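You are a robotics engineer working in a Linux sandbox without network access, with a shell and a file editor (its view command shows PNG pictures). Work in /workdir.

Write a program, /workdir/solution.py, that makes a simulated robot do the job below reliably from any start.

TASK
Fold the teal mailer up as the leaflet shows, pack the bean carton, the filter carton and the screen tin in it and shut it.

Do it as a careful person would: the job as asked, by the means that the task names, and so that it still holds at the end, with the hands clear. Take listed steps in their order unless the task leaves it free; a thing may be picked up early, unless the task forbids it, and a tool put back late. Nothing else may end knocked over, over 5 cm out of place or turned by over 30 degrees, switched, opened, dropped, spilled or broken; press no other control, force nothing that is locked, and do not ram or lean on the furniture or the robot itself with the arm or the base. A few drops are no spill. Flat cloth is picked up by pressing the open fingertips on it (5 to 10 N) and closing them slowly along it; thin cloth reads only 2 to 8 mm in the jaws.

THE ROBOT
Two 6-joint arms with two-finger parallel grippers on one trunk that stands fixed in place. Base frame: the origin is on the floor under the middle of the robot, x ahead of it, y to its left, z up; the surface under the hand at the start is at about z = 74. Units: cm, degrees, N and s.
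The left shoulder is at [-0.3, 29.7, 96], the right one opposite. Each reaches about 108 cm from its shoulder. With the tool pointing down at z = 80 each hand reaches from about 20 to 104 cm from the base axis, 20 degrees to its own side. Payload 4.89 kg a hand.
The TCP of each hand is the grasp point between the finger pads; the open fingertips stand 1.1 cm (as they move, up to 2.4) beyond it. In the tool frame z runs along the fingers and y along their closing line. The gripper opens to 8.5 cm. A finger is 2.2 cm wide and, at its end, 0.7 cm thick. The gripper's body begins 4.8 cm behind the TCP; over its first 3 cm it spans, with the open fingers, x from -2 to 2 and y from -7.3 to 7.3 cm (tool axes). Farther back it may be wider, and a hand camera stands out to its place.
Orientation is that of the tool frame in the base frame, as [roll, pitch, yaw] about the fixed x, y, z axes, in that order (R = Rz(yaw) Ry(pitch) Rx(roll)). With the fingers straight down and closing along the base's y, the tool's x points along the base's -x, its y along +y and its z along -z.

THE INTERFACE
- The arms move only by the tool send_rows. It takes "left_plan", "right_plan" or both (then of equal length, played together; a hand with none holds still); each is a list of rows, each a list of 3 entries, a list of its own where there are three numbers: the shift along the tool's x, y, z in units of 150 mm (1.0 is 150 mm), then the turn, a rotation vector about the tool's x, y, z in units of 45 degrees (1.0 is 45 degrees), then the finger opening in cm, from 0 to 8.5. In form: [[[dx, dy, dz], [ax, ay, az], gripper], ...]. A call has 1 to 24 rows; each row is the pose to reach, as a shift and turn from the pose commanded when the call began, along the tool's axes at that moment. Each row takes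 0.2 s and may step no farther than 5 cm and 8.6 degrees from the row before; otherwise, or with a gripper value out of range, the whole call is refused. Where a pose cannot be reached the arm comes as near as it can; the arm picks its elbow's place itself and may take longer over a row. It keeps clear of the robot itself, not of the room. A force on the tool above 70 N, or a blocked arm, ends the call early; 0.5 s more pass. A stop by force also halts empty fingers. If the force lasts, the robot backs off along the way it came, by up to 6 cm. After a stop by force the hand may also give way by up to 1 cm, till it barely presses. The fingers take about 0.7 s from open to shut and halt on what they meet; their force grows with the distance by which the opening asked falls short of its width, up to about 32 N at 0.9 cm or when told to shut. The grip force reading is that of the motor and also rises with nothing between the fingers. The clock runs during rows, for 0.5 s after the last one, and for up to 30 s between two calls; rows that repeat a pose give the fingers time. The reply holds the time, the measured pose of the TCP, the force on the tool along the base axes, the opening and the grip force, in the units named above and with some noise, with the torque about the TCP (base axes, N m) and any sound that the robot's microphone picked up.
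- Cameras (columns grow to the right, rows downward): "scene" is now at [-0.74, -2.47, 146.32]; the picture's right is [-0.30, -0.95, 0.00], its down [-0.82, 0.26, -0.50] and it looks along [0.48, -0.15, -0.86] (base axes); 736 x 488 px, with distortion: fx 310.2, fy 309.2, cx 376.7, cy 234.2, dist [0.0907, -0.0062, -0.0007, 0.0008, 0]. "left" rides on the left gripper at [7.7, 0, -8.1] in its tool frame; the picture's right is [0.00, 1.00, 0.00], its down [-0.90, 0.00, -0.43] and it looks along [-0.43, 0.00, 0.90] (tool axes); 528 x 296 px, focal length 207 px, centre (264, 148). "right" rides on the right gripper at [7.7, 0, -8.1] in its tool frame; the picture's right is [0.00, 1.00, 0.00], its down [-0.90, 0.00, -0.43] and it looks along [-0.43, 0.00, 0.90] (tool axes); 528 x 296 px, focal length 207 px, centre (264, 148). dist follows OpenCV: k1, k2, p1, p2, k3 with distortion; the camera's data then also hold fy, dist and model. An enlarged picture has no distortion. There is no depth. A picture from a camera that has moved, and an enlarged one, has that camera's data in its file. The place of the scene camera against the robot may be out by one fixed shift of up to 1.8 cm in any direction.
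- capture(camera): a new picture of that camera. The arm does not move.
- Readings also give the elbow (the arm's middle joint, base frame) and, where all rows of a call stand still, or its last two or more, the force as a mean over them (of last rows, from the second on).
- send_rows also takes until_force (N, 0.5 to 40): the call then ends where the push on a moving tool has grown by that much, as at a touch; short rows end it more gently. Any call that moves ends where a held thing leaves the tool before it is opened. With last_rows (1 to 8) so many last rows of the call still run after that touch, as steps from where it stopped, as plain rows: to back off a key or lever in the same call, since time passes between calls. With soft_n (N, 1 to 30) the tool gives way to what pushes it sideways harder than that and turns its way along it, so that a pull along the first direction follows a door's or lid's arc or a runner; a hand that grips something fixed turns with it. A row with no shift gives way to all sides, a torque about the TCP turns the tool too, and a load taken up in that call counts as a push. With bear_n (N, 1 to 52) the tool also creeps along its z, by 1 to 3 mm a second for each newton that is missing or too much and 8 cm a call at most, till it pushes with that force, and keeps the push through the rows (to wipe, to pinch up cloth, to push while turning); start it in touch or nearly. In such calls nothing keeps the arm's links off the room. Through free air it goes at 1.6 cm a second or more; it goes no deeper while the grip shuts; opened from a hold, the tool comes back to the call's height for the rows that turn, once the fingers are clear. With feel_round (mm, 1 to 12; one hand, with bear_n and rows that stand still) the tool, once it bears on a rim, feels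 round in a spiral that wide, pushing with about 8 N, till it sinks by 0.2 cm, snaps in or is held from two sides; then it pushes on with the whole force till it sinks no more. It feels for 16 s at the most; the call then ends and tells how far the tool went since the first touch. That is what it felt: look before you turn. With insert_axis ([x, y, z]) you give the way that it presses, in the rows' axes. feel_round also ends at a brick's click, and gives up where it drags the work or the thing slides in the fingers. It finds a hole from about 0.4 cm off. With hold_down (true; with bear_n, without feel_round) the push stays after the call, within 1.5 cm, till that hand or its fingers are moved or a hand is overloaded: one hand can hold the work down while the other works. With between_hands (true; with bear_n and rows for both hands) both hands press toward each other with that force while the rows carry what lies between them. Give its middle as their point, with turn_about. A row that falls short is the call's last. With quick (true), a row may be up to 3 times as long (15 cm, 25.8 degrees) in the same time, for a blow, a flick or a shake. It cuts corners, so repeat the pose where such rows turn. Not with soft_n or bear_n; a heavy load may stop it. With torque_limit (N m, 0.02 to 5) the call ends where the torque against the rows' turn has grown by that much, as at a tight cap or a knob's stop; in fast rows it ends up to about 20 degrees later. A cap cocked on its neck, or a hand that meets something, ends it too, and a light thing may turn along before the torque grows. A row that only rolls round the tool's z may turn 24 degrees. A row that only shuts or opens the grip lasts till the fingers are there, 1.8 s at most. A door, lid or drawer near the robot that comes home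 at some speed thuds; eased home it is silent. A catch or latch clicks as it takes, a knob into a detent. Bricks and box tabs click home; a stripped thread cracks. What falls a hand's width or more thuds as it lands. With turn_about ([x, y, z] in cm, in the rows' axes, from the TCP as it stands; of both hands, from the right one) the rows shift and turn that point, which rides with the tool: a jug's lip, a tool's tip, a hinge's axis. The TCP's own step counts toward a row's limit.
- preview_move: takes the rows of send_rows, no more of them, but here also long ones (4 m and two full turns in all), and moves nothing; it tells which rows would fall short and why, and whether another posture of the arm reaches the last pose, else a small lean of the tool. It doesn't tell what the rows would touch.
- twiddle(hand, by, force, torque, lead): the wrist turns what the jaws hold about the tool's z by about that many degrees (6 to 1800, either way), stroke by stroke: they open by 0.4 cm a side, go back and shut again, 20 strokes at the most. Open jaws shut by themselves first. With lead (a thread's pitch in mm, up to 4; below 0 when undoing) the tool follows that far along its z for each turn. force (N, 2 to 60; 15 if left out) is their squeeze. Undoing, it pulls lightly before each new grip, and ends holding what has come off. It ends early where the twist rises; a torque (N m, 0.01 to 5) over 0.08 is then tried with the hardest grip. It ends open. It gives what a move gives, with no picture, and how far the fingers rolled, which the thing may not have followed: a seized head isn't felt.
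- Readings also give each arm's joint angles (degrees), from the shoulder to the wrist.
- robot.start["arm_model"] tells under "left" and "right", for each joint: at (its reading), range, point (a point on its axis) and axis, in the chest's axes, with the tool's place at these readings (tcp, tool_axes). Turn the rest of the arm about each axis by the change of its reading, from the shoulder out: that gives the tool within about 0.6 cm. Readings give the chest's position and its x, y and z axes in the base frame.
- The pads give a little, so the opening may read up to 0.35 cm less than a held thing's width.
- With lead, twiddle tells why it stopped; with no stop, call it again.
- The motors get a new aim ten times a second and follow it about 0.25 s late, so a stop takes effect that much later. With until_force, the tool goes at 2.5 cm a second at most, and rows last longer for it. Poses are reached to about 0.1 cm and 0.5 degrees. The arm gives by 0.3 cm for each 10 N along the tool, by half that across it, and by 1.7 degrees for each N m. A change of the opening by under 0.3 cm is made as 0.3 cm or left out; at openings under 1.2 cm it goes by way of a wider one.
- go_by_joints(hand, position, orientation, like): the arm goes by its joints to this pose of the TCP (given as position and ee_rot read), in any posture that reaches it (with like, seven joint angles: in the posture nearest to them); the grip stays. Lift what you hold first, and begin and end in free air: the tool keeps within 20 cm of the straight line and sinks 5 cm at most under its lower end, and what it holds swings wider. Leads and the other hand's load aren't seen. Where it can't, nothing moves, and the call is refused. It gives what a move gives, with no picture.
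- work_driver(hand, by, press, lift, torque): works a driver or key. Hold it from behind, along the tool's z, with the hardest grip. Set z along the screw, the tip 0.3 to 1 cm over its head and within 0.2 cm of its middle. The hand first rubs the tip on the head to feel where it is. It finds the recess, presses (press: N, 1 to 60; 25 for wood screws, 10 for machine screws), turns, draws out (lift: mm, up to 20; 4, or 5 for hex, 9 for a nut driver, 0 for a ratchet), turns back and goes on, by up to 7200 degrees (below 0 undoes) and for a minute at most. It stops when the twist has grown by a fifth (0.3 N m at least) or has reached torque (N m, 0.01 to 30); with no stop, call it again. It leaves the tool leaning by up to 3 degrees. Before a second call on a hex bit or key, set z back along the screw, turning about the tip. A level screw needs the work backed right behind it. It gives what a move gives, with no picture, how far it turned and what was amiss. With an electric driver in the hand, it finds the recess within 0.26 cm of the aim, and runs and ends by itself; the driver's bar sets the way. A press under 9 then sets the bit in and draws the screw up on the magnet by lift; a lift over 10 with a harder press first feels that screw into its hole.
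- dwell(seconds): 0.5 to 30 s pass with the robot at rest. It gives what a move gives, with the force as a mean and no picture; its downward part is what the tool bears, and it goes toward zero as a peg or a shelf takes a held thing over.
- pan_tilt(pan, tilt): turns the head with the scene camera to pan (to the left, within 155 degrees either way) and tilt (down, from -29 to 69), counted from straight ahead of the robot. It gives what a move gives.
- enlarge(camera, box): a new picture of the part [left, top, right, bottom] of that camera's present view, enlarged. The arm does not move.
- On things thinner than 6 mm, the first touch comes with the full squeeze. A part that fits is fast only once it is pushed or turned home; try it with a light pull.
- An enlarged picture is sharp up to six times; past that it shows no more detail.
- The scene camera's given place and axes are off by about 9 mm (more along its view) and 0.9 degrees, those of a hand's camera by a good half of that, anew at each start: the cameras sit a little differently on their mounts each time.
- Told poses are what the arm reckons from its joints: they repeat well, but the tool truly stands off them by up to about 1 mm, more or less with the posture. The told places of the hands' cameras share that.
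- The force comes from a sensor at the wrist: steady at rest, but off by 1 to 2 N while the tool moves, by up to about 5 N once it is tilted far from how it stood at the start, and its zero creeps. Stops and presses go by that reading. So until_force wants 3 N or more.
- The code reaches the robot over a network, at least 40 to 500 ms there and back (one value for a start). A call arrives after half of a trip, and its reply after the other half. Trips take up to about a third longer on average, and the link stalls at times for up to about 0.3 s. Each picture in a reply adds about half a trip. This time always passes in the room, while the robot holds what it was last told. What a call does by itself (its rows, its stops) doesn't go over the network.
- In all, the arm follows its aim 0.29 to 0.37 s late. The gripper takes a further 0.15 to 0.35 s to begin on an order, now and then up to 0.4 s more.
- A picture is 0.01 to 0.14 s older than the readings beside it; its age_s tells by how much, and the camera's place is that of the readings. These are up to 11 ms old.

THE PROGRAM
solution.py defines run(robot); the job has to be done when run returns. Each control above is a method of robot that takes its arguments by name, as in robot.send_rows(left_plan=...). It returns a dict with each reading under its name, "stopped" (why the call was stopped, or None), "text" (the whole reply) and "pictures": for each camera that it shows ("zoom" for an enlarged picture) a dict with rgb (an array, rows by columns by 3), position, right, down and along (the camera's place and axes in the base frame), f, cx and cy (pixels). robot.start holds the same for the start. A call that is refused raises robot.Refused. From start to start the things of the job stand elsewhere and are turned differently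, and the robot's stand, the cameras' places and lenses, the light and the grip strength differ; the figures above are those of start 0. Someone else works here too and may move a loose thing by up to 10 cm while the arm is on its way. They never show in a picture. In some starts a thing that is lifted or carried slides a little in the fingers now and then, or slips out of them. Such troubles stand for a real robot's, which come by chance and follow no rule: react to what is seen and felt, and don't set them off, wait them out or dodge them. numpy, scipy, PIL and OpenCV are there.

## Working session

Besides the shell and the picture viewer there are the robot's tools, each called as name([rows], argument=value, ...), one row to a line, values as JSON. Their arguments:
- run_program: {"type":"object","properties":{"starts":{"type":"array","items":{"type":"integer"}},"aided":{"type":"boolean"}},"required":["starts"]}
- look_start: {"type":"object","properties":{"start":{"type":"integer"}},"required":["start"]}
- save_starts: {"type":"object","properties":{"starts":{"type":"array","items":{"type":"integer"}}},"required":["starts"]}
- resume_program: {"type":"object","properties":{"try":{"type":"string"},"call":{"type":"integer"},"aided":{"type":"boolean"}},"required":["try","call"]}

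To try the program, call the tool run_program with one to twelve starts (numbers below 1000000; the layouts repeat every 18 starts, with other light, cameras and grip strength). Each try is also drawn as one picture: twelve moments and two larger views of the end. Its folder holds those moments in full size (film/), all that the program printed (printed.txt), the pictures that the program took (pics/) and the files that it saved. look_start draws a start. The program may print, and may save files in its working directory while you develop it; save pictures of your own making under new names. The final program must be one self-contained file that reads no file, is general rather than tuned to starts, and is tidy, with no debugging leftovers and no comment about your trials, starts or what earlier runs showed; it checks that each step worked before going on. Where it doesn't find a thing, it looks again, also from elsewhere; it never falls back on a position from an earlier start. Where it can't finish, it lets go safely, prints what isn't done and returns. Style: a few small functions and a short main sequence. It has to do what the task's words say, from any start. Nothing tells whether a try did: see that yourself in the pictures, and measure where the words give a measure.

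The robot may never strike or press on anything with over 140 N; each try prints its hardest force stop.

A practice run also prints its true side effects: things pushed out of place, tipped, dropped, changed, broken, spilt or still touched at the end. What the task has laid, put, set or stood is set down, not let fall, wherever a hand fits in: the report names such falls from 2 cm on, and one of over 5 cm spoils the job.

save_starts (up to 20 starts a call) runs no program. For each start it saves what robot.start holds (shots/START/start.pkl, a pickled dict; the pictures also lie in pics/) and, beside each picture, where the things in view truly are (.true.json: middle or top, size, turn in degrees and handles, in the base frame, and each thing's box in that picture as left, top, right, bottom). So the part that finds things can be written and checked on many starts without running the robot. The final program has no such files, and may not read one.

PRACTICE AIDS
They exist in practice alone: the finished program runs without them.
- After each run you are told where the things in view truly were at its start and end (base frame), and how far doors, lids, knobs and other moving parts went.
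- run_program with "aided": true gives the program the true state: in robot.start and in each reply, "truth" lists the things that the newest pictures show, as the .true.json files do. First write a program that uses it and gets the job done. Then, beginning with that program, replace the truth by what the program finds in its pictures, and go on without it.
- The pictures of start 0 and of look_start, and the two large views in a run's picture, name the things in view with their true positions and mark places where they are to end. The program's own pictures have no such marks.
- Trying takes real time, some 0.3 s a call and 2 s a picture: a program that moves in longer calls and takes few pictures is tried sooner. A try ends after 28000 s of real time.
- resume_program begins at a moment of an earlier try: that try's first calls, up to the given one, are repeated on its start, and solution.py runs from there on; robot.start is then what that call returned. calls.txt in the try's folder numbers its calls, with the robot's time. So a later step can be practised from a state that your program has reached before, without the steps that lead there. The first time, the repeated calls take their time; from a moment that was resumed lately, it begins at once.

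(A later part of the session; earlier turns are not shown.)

```bash
cd /workdir; ls runs/066_start204 runs/066_start204/pics | tail -40; cat runs/066_start204/printed.txt; tail -40 runs/066_start204/calls.txt
```

```text
322_zoom.json
322_zoom.png
323_left.json
323_left.png
324_right.json
324_right.png
326_zoom.json
326_zoom.png
327_right.json
327_right.png
328_right.json
328_right.png
330_zoom.json
330_zoom.png
331_right.json
331_right.png
338_right.json
338_right.png
344_right.json
344_right.png
347_zoom.json
347_zoom.png
348_left.json
348_left.png
349_right.json
349_right.png
350_left.json
350_left.png
351_right.json
351_right.png
379_zoom.json
379_zoom.png
380_left.json
380_left.png
381_right.json
381_right.png
382_left.json
382_left.png
383_right.json
383_right.png
300 594.7 s send_rows
301 596.6 s send_rows
302 596.9 s capture
303 599.4 s send_rows
304 602.8 s send_rows
305 603.1 s enlarge
306 603.6 s capture
307 604.0 s capture
308 604.7 s capture
309 605.2 s capture
310 608.1 s send_rows
311 609.8 s send_rows
312 610.9 s send_rows
313 612.0 s send_rows
314 613.1 s send_rows
315 615.6 s send_rows
316 618.3 s send_rows
317 620.0 s send_rows
318 621.5 s send_rows
319 622.6 s send_rows
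320 623.7 s send_rows
321 624.8 s send_rows
322 626.5 s send_rows
323 627.8 s send_rows
324 629.4 s send_rows
325 631.1 s send_rows
326 632.2 s send_rows
327 633.3 s send_rows
328 634.4 s send_rows
329 635.7 s send_rows
330 641.5 s dwell
331 643.0 s send_rows
332 644.2 s send_rows
333 645.4 s send_rows
334 647.4 s send_rows
335 647.7 s enlarge
336 648.2 s capture
337 648.7 s capture
338 649.4 s capture
339 649.8 s capture
```

```bash
cd /workdir; cat src/a_head.py src/a2_poses.py src/b_things.py src/c_eyes.py src/d_rig.py; cat dev/mont.py dev/maskv.py dev/build.sh; P=runs/066_start204/pics; python dev/mont.py /tmp/m.png 2 1.4 $P/347_zoom.png $P/379_zoom.png $P/350_left.png $P/351_right.png $P/382_left.png $P/383_right.png
```

```text
"""Fold the teal mailer, pack the two cartons and the tin in it and shut it.

Units are cm, degrees and N. The mailer's frame has its origin on the table under the middle
of the mailer's floor, with x toward the lid and y to the left. A pose of a hand is
(position, orientation, opening); a place of a thing is (x, y, z, yaw) in the base frame.
"""
import re
from collections import namedtuple
from contextlib import suppress

import cv2
import numpy as np
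from scipy.optimize import least_squares
from scipy.spatial.transform import Rotation

X, Y, Z = np.eye(3)
TABLE = 74.0
SIDE = {'left': 1, 'right': -1}
OTHER = {'left': 'right', 'right': 'left'}


class Missed(Exception):
    """A step did not have its effect."""


def need(fact, otherwise):
    if not fact:
        raise Missed(otherwise)


# ---------------------------------------------------------------- geometry

def vec(*values):
    return np.array(values, float)


def unit(v):
    return np.asarray(v, float) / np.linalg.norm(v)


def sin(deg):
    return np.sin(np.radians(deg))


def cos(deg):
    return np.cos(np.radians(deg))


def turn(axis, deg):
    return Rotation.from_rotvec(unit(axis) * deg, degrees=True).as_matrix()


def placed(points, place):
    return np.asarray(points, float) @ turn(Z, place[3]).T + place[:3]


def prism(outline, height):
    return np.array([(x, y, z) for x, y in outline for z in (0, height)], float)


def block(length, width, height):
    return prism([(x * length / 2, y * width / 2) for x in (-1, 1) for y in (-1, 1)], height)


def mirrored(outline):
    return [(x, -y) for x, y in outline]


Pose = namedtuple('Pose', 'at axes gap')


def aim(along, camera):
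    """Tool axes with the fingers along one direction and the hand's camera toward another."""
    z = unit(along)
    x = unit(camera - z * (camera @ z))
    return np.column_stack([x, np.cross(z, x), z])


def lean(way, deg, camera=-X):
    """Tool axes with the fingers down and the wrist leaning that way."""
    return aim(-Z * cos(deg) - unit(way) * sin(deg), camera)


DOWN = aim(-Z, -X)


def tip_reach(gap):
    """How far the fingertips stand beyond the TCP at this opening."""
    return np.sqrt(5.75 ** 2 - (gap / 2 - 0.57) ** 2) - 3.3


def tips_at(point, axes, gap, dx=0.0, dy=0.0, dz=0.0):
    """The pose that puts the spot (dx, dy, dz) from the middle of the fingertips at the point."""
    return Pose(np.asarray(point, float) - axes @ vec(dx, dy, tip_reach(gap) + dz), axes, gap)


def against(point, normal, axes, gap, finger=0):
    """The pose in which a fingertip (0: both, shut) touches the plane through the point."""
    if finger:
        corners = [(-0.4, 0), (0.4, 0), (1.1 * finger, -0.7)]
    else:
        corners = [(-0.8, 0), (0.8, 0), (-1.5, -0.7), (1.5, -0.7)]
    depth = max(-normal @ axes @ vec(x, y, z) for x in (-1.1, 1.1) for y, z in corners)
    return tips_at(point + depth * normal, axes, gap, dy=finger * (gap / 2 + 0.4))


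def moved(pose, by):
    return pose._replace(at=pose.at + by)


def backed(pose, by):
    return moved(pose, -by * pose.axes[:, 2])


def opened(pose, gap):
    return pose._replace(gap=gap)


def reflected(pose, side):
    """A pose of the left hand as it is (side 1) or its mirror image for the right hand (side -1)."""
    flip = vec(1, side, 1)
    return Pose(pose.at * flip, pose.axes * np.outer(flip, flip), pose.gap)


def swung(pose, point, axis, deg):
    swing = turn(axis, deg)
    return Pose(vec(*point) + swing @ (pose.at - point), swing @ pose.axes, pose.gap)


# ---------------------------------------------------------------- the things

Shape = namedtuple('Shape', 'colour solids')
Item = namedtuple('Item', 'name width height level half_turn shape')  # level: where its underside lies in the stack


def panel(*half):
    """A panel of the flat blank that lies across its middle line."""
    return [prism(list(half) + mirrored(half), 0.3)]


def panels(*outline):
    """A left panel of the flat blank and its twin on the right."""
    return [prism(outline, 0.3), prism(mirrored(outline), 0.3)]


EAR = [(6.2, 9.5), (12.9, 9.5), (12.8, 12.3), (11.3, 14.8), (6.2, 14.8)]
STRIPS = panels((-6, 9.8), (6, 9.8), (6, 17.1), (-6, 17.1)) + panels((-5.55, 17.1), (5.55, 17.1), (5.25, 24.7), (-5.25, 24.7))
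FRONT = panel((-13.1, 9.5), (-5.9, 9.5)) + panels(*[(-x, y) for x, y in EAR])
BACK = (panel((5.9, 8.7), (24.67, 8.7)) + panel((24.67, 8), (30, 8), (31.1, 6.5)) + panels(*EAR)
        + panels((13.5, 8.7), (23.9, 8.7), (21.6, 14.8), (18.3, 14.9), (16.6, 14), (14.4, 11.6)))

# The parts of the mailer whose pose is certain at each stage.
BLANK = Shape('teal', FRONT + STRIPS + BACK)
FRONT_UP = Shape('teal', STRIPS + BACK)
WALLS_UP = Shape('teal', STRIPS)
BOX = Shape('teal', [np.array([(x, y, z) for x, z in ((-5.95, 0), (5.95, 0), (-5.7, 7.4), (5.9, 7.4)) for y in (-9.82, 9.82)])])
ONE_SIDE_UP = Shape('teal', STRIPS[::2] + BOX.solids)

DISC = [(2.8 * cos(a), 2.8 * sin(a)) for a in range(0, 360, 20)]
ITEMS = (Item('bean carton', 5.5, 1.9, 0.3, 90, Shape('red', [block(9.5, 5.5, 1.9)])),
         Item('filter carton', 5.2, 1.7, 2.2, 90, Shape('yellow', [block(7.5, 5.2, 1.7)])),
         Item('screen tin', 5.6, 1.7, 3.9, 0, Shape('blue', [prism(DISC, 1.7)])))


# ---------------------------------------------------------------- seeing

WOOD = vec(180, 130, 78)
MOUNT_ERROR = {'scene': (2.0, 1.0), 'left': (0.5, 0.5), 'right': (0.5, 0.5)}
# Tests on log(red / green) and log(blue / green) of a balanced picture.
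COLOURS = {'wood': lambda r, b: (b < -0.38) & (abs(r + 0.36 * b - 0.16) < 0.12),
           'teal': lambda r, b: (r < 0.02) & (b + 0.6 * r < -0.12) & (b > -0.7),
           'red': lambda r, b: r + 0.36 * b > 0.32,
           'yellow': lambda r, b: (r + 0.36 * b < 0.05) & (b < -0.58) & (r > -0.2),
           'blue': lambda r, b: (b > -0.14) & (b + 0.6 * r > -0.12) & (r < 0.4)}


def white_balance(rgb):
    """Channel gains that give the table's wood its standard colour."""
    hsv = cv2.cvtColor(np.float32(rgb) / 255, cv2.COLOR_RGB2HSV)
    wood = rgb[(hsv[..., 0] > 15) & (hsv[..., 0] < 65) & (hsv[..., 1] > 0.3) & (hsv[..., 2] > 0.1)]
    return WOOD / np.median(wood, axis=0) if len(wood) else np.ones(3)


class View:
    """A picture with its camera; mount is that camera's error (shift and turn, in its own axes)."""

    def __init__(self, camera, picture, mount, gains):
        self.camera, self.picture, self.mount = camera, picture, mount
        self.axes = np.column_stack([picture[name] for name in ('right', 'down', 'along')])
        rgb = cv2.GaussianBlur(np.float32(picture['rgb'] * gains), (0, 0), 1.0) + 4
        chroma = np.log(rgb[..., 0] / rgb[..., 1]), np.log(rgb[..., 2] / rgb[..., 1])
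        self.masks = {name: np.pad(np.int8(test(*chroma) & (rgb.max(-1) > 25)) * 2 - 1, 1) for name, test in COLOURS.items()}

    def project(self, points, mount=None):
        """Pixels of the points, and the pixels that a centimetre spans there."""
        pic, mount = self.picture, self.mount if mount is None else mount
        seen = ((points - pic['position']) @ self.axes - mount[:3]) @ Rotation.from_rotvec(mount[3:], degrees=True).as_matrix()
        depth = np.maximum(seen[..., 2:], 1.0)
        flat = seen[..., :2] / depth
        r2 = np.minimum((flat ** 2).sum(-1, keepdims=True), 4.0)
        k1, k2 = pic.get('dist', (0, 0))[:2]
        focal = vec(pic['f'], pic.get('fy', pic['f']))
        return vec(pic['cx'], pic['cy']) + focal * flat * (1 + k1 * r2 + k2 * r2 ** 2), pic['f'] / depth

    def shows(self, colour, pixels):
        """1 where a pixel has the colour, -1 where it has another, 0 outside the picture."""
        mask = self.masks[colour]
        column, row = (np.clip(pixels[..., i] + 1, 0, mask.shape[1 - i] - 1).astype(int) for i in (0, 1))
        return mask[row, column]

    def outline(self, shape, place, spacing):
        """Points of the shape along its outline in this view, and the outward directions in the picture."""
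        points, normals = [np.zeros((0, 3))], [np.zeros((0, 2))]
        for solid in shape.solids:
            pixels = self.project(placed(solid, place))[0]
            hull = cv2.convexHull(np.float32(pixels), returnPoints=False).ravel()
            for a, b in zip(hull, np.roll(hull, -1)):
                count = int(round(np.linalg.norm(solid[b] - solid[a]) / spacing))
                along = unit(pixels[b] - pixels[a])
                points.append(solid[a] + np.outer(np.arange(count) + 0.5, solid[b] - solid[a]) / max(count, 1))
                normals.append(np.tile((along[1], -along[0]), (count, 1)))
        return np.vstack(points), np.vstack(normals)

    def edges(self, shape, place, within):
        """Outline points that have an edge of the shape's colour near them, with that edge's pixel and normal."""
        points, normals = self.outline(shape, place, 0.6)
        pixels, scale = self.project(placed(points, place))
        span = normals * np.maximum(within * scale, 2.5)
        profile = self.shows(shape.colour, pixels[:, None] + np.linspace(-1, 1, 41)[:, None] * span[:, None])
        good = (profile[:, :5] > 0).all(1) & (profile[:, -5:] < 0).all(1) & ((np.diff(profile) != 0).sum(1) == 1)
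        return points[good], (pixels + profile.mean(1, keepdims=True) * span)[good], normals[good]

    def misfit(self, edges, place, mount=None):
        points, found, normals = edges
        pixels, scale = self.project(placed(points, place), mount)
        return ((pixels - found) / scale * normals).sum(1)


def search(views, shape, guess, span, turn_span, turn_step):
    """The place near the guess at which most of the shape's outline is seen, to the centimetre."""
    shifts = np.array([(x, y, 0) for x in range(-span, span + 1) for y in range(-span, span + 1)], float)
    best = (-1, guess)
    for yaw in np.arange(-turn_span, turn_span + 1, turn_step):
        place, score = guess + vec(0, 0, 0, yaw), np.zeros(len(shifts))
        for view in views:
            points, normals = view.outline(shape, place, 1.2)
            pixels, scale = view.project(placed(points, place) + shifts[:, None])
            step = 0.8 * scale * normals
            score += ((view.shows(shape.colour, pixels - step) > 0) & (view.shows(shape.colour, pixels + step) < 0)).sum(1)
        if score.max() > best[0]:
            near_best = shifts[score >= 0.95 * score.max()]
            top = shifts[score.argmax()]
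            best = (score.max(), place + np.r_[near_best[np.abs(near_best - top).max(1) <= 1].mean(0), 0])
    return best[1]


def refine(views, shape, place, slack=(2, 2, 0.001, 6), calibrate=(), passes=(1.4, 0.9, 0.6)):
    """Fit the place, and the mounts of the cameras to calibrate, to the edges in the views.

    Returns the place and the length of outline that the views confirm.
    """
    mounts = {view.camera: view.mount for view in views}
    start = np.concatenate([place, *[np.zeros(6) for _ in calibrate]])
    spread = np.concatenate([slack, *[np.repeat(MOUNT_ERROR[camera], 3) for camera in calibrate]])

    def misfits(state):
        trial = dict(zip(calibrate, state[4:].reshape(-1, 6)))
        return np.concatenate([view.misfit(found, state[:4], trial.get(view.camera)) for view, found in zip(views, edges)])

    state = np.concatenate([place, *[mounts[camera] for camera in calibrate]])
    for within in passes:
        edges = [view.edges(shape, state[:4], within) for view in views]
        state = least_squares(lambda s: np.r_[np.arcsinh(misfits(s) / (0.2 * within)), (s - start) / spread], state, loss='soft_l1').x
        for camera, mount in zip(calibrate, state[4:].reshape(-1, 6)):
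            mounts[camera][:] = mount
    return state[:4], 0.6 * (np.abs(misfits(state)) < 0.25).sum()


# ---------------------------------------------------------------- the robot

class Rig:
    """The hands and the cameras. Poses go in and come out in the mailer's frame."""

    def __init__(self, robot):
        self.robot, self.last, self.clicks = robot, robot.start, 0
        self.place, self.shape = vec(0, 0, TABLE, 0), BLANK
        self.mounts, self.gains, self.scene = {camera: np.zeros(6) for camera in MOUNT_ERROR}, {}, None
        self.told = {hand: self.measured(hand, float(np.clip(self.gap(hand), 0, 8.5))) for hand in SIDE}

    def call(self, control, **arguments):
        self.last = {**self.last, **getattr(self.robot, control)(**arguments)}
        self.clicks += sum(line.count('click') for line in self.last['text'].split('\n') if line.startswith('heard'))
        trace(self, control, arguments)  # DBG
        return self.last

    def measured(self, hand, gap):
        axes = Rotation.from_euler('xyz', self.last[hand + '_ee_rot'], degrees=True).as_matrix()
        return Pose(vec(*self.last[hand + '_position']), axes, gap)

    def sync(self, hand):
        self.told[hand] = self.measured(hand, self.told[hand].gap)

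    def to_base(self, pose):
        return Pose(placed(pose.at, self.place), turn(Z, self.place[3]) @ pose.axes, pose.gap)

    def from_base(self, pose):
        back = turn(Z, -self.place[3])
        return Pose(back @ (pose.at - self.place[:3]), back @ pose.axes, pose.gap)

    def now(self, hand):
        return self.from_base(self.told[hand])

    def gap(self, hand):
        return self.last[hand + '_finger_gap']

    def force(self, hand):
        return turn(Z, -self.place[3]) @ self.last[hand + '_wrist_force']

    def rows(self, paths, step):
        """The paths cut into short steps: (index of the key pose aimed at, {hand: pose in the base frame})."""
        rows, here = [], {hand: self.told[hand] for hand in paths}
        for index, keys in enumerate(zip(*paths.values())):
            there = {hand: self.to_base(key) for hand, key in zip(paths, keys)}
            shifts = {hand: there[hand].at - here[hand].at for hand in paths}
            turns = {hand: Rotation.from_matrix(here[hand].axes.T @ there[hand].axes).as_rotvec() for hand in paths}
            count = int(max(max(np.linalg.norm(shifts[hand]) / step, np.linalg.norm(turns[hand]) / 0.135) for hand in paths)) + 1
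            for part in np.arange(1, count + 1) / count:
                rows.append((index, {hand: Pose(here[hand].at + part * shifts[hand],
                                                here[hand].axes @ Rotation.from_rotvec(part * turns[hand]).as_matrix(),
                                                there[hand].gap) for hand in paths}))
            here = there
        return rows

    def row(self, hand, pose):
        at, axes, _ = self.told[hand]
        spin = Rotation.from_matrix(axes.T @ pose.axes).as_rotvec(degrees=True)
        return [(axes.T @ (pose.at - at) / 15).tolist(), (spin / 45).tolist(), float(pose.gap)]

    def play(self, paths, step=4.0, **options):
        """Move the hands through their key poses. Tells whether a touch or a lost load ended the move."""
        rows = self.rows(paths, step)
        for first in range(0, len(rows), 24):
            part = rows[first:first + 24]
            why = self.call('send_rows', **{hand + '_plan': [self.row(hand, row[hand]) for _, row in part] for hand in paths}, **options)['stopped']
            number = re.search(r'row (\d+)', why or '')
            index, reached = part[min(int(number.group(1)), len(part)) - 1 if number else -1]
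            self.told.update(reached)
            for hand in paths:
                strayed = np.linalg.norm(self.told[hand].at - self.last[hand + '_position']) > 0.3
                if why or 'bear_n' in options or strayed and np.linalg.norm(self.force(hand)) < 2.5:
                    self.sync(hand)
            if 'out of reach' in self.last['text']:
                for hand in paths:
                    self.sync(hand)
                raise Missed('a pose is out of reach')
            if why and 'left the tool' in why:
                return self.play({hand: keys[index:] for hand, keys in paths.items()}, step, **options)
            if why:
                need('until_force' in options and 'as was asked' in why, why)
                return True
        return False

    def go(self, hand, *keys, **options):
        return self.play({hand: keys}, **options)

    def shift(self, hand, by, **options):
        return self.go(hand, moved(self.now(hand), by), **options)

    def grip(self, hand, gap):
        """Open or shut the fingers and return the opening that they come to."""
        self.go(hand, opened(self.now(hand), gap))
        self.shift(hand, 0)
        return self.gap(hand)

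    def wait(self, seconds):
        self.call('dwell', seconds=seconds)

    def view(self, camera, picture):
        if camera not in self.gains:
            self.gains[camera] = white_balance(picture['rgb'])
        return View(camera, picture, self.mounts[camera], self.gains[camera])

    def look(self, camera):
        return self.view(camera, self.call('capture', camera=camera)['pictures'][camera])

    def zoom(self, middle, radius):
        """The scene camera's view of what lies within the radius about a point of the base frame."""
        size = vec(*self.scene.picture['rgb'].shape[1::-1])
        pixel, scale = self.scene.project(middle[:3])
        half = size / 2 * min(1.0, 2 * radius * scale[0] / size[1])
        pixel = np.clip(pixel, half, size - half)
        box = [int(edge) for edge in (*(pixel - half), *(pixel + half))]
        return self.view('scene', self.call('enlarge', camera='scene', box=box)['pictures']['zoom'])


def watching(hand, height=28.0):
    """Beside the mailer, with the hand's camera turned toward it."""
    return tips_at((2, 19 * SIDE[hand], height), aim(-Z, SIDE[hand] * Y), 6.0)


def stand_clear(rig):
    """Let go, draw both hands back the way they point and bring them beside the mailer."""
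    for hand in SIDE:
        if rig.now(hand).at[2] < 20:
            with suppress(Missed):
                let_go(rig, hand, min(8.5, rig.gap(hand) + 2.0))
    with suppress(Missed):
        rig.play({hand: [watching(hand)] for hand in SIDE})


def let_go(rig, hand, gap=3.0, back=9.0):
    rig.go(hand, opened(rig.now(hand), gap))
    rig.go(hand, backed(rig.now(hand), back))


def survey(rig):
    """Find the flat blank and calibrate all three cameras on it."""
    for pan in (None, 0, 25, -25):
        if pan is not None:
            rig.call('pan_tilt', pan=pan, tilt=55)
        rig.mounts['scene'][:] = 0
        rig.scene = rig.look('scene')
        rig.place, seen = refine([rig.scene], BLANK, search([rig.scene], BLANK, vec(47, 12, TABLE, 0), 26, 42, 3), calibrate=['scene'])
        if seen > 110:
            break
    need(seen > 110, 'the flat mailer is not in sight')
    close_up, views = rig.zoom(placed(8 * X, rig.place), 30), []
    for poses in ({hand: tips_at((2, 17 * side, 30), DOWN, 8.5) for hand, side in SIDE.items()},
                  {hand: tips_at((10, 17 * side, 30), aim(-Z, side * Y), 8.5) for hand, side in SIDE.items()}):
        rig.play({hand: [pose] for hand, pose in poses.items()})
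        views += [rig.look(hand) for hand in SIDE]
    place, _ = refine(views, BLANK, search(views, BLANK, rig.place, 6, 3, 3), calibrate=list(SIDE))
    rig.mounts['scene'][:3] += close_up.axes.T @ (place - rig.place)[:3]
    rig.place, seen = refine(views + [close_up], BLANK, place, calibrate=list(MOUNT_ERROR))
    note(rig, f'survey {rig.place} seen {seen:.0f} each {[round(refine([v], BLANK, rig.place)[1]) for v in views + [close_up]]} mounts {rig.mounts}', True)  # DBG
    need(seen > 400, 'the views of the mailer disagree')


def find_mailer(rig):
    for hand in SIDE:
        rig.sync(hand)
    views = [rig.zoom(rig.place, 30)] + [rig.look(hand) for hand in SIDE]
    place, seen = refine(views, rig.shape, search(views, rig.shape, rig.place, 11, 15, 3))
    note(rig, f'mailer {place} seen {seen:.0f} each {[(q[0][[0, 1, 3]] - place[[0, 1, 3]], round(q[1])) for q in [refine([v], rig.shape, place) for v in views]]}', True)  # DBG
    need(seen > 35, 'the mailer is not in sight')
    rig.place = place


def come_over(rig, hand, pose):
    """Bring one hand behind its pose and the other beside the mailer, and see where the mailer is now."""
    rig.play({hand: [backed(pose, 14)], OTHER[hand]: [watching(OTHER[hand])]})
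    find_mailer(rig)


def take_hold(rig, hand, pose, thickness, what):
    """Pinch a wall of the mailer, coming in along the fingers."""
    come_over(rig, hand, pose)
    rig.go(hand, backed(pose, 8), pose)
    need(abs(rig.grip(hand, 0) - thickness) < 0.6 * thickness, f'the fingers missed the {what}')


import sys,glob,os
from PIL import Image, ImageDraw
import numpy as np
def mont(files, out, cols=2, scale=1.0, gain=1.0):
    ims=[Image.open(f).convert('RGB') for f in files]
    if gain!=1: ims=[Image.fromarray((255*(np.array(i)/255.)**(1/gain)).astype('uint8')) for i in ims]
    w=int(max(i.width for i in ims)*scale); h=int(max(i.height for i in ims)*scale)
    W=Image.new('RGB',(w*cols,h*((len(ims)+cols-1)//cols)))
    for k,(i,f) in enumerate(zip(ims,files)):
        s=min(w/i.width,h/i.height)
        i=i.resize((int(i.width*s),int(i.height*s)),Image.LANCZOS)
        ImageDraw.Draw(i).text((3,3),os.path.basename(f),fill=(255,255,0))
        W.paste(i,((k%cols)*w,(k//cols)*h))
    W.save(out)
if __name__=='__main__':
    mont(sys.argv[4:], sys.argv[1], int(sys.argv[2]), float(sys.argv[3]), 1.35)
# maskv.py run pic cam out : picture, balanced picture, teal mask
import sys, json, re, numpy as np, cv2
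sys.path.insert(0,'/workdir')
src=''.join(open('/workdir/src/'+f).read() for f in ('a_head.py','a2_poses.py','b_things.py','c_eyes.py'))
exec(src)
from PIL import Image
run,pic,out=sys.argv[1:4]
st=[json.loads(l[6:]) for l in open(f'/workdir/runs/{run}/log.txt') if l.startswith('STATE')][-1]
cam=pic.split('_')[1]; cam='scene' if cam=='zoom' else cam
p=json.load(open(f'/workdir/runs/{run}/pics/{pic}.json')); p['rgb']=np.array(Image.open(f'/workdir/runs/{run}/pics/{pic}.png').convert('RGB'))
v=View(cam,p,np.array(st['mounts'][cam]),np.array(st['gains'][cam]))
bal=np.clip(p['rgb']*np.array(st['gains'][cam]),0,255).astype(np.uint8)
m=np.zeros_like(bal)
for n,c in (('teal',(0,200,160)),('red',(220,0,0)),('yellow',(240,240,0)),('blue',(0,0,255))): m[v.masks[n][1:-1,1:-1]>0]=c
Image.fromarray(np.hstack([p['rgb'],bal,m])).save(out)
#!/bin/bash
# build.sh final | build.sh [python line appended, e.g. "LAST = 3"]
cd /workdir; P="src/a_head.py src/a2_poses.py src/b_things.py src/c_eyes.py src/d_rig.py src/e_fold.py src/f_pack.py src/g_main.py"
if [ "$1" = final ]; then cat $P | grep -v '# DBG$' > solution.py; else (cat $P src/z_debug.py; echo "$1") > solution.py; fi
python3 -m py_compile solution.py && wc -l solution.py
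```

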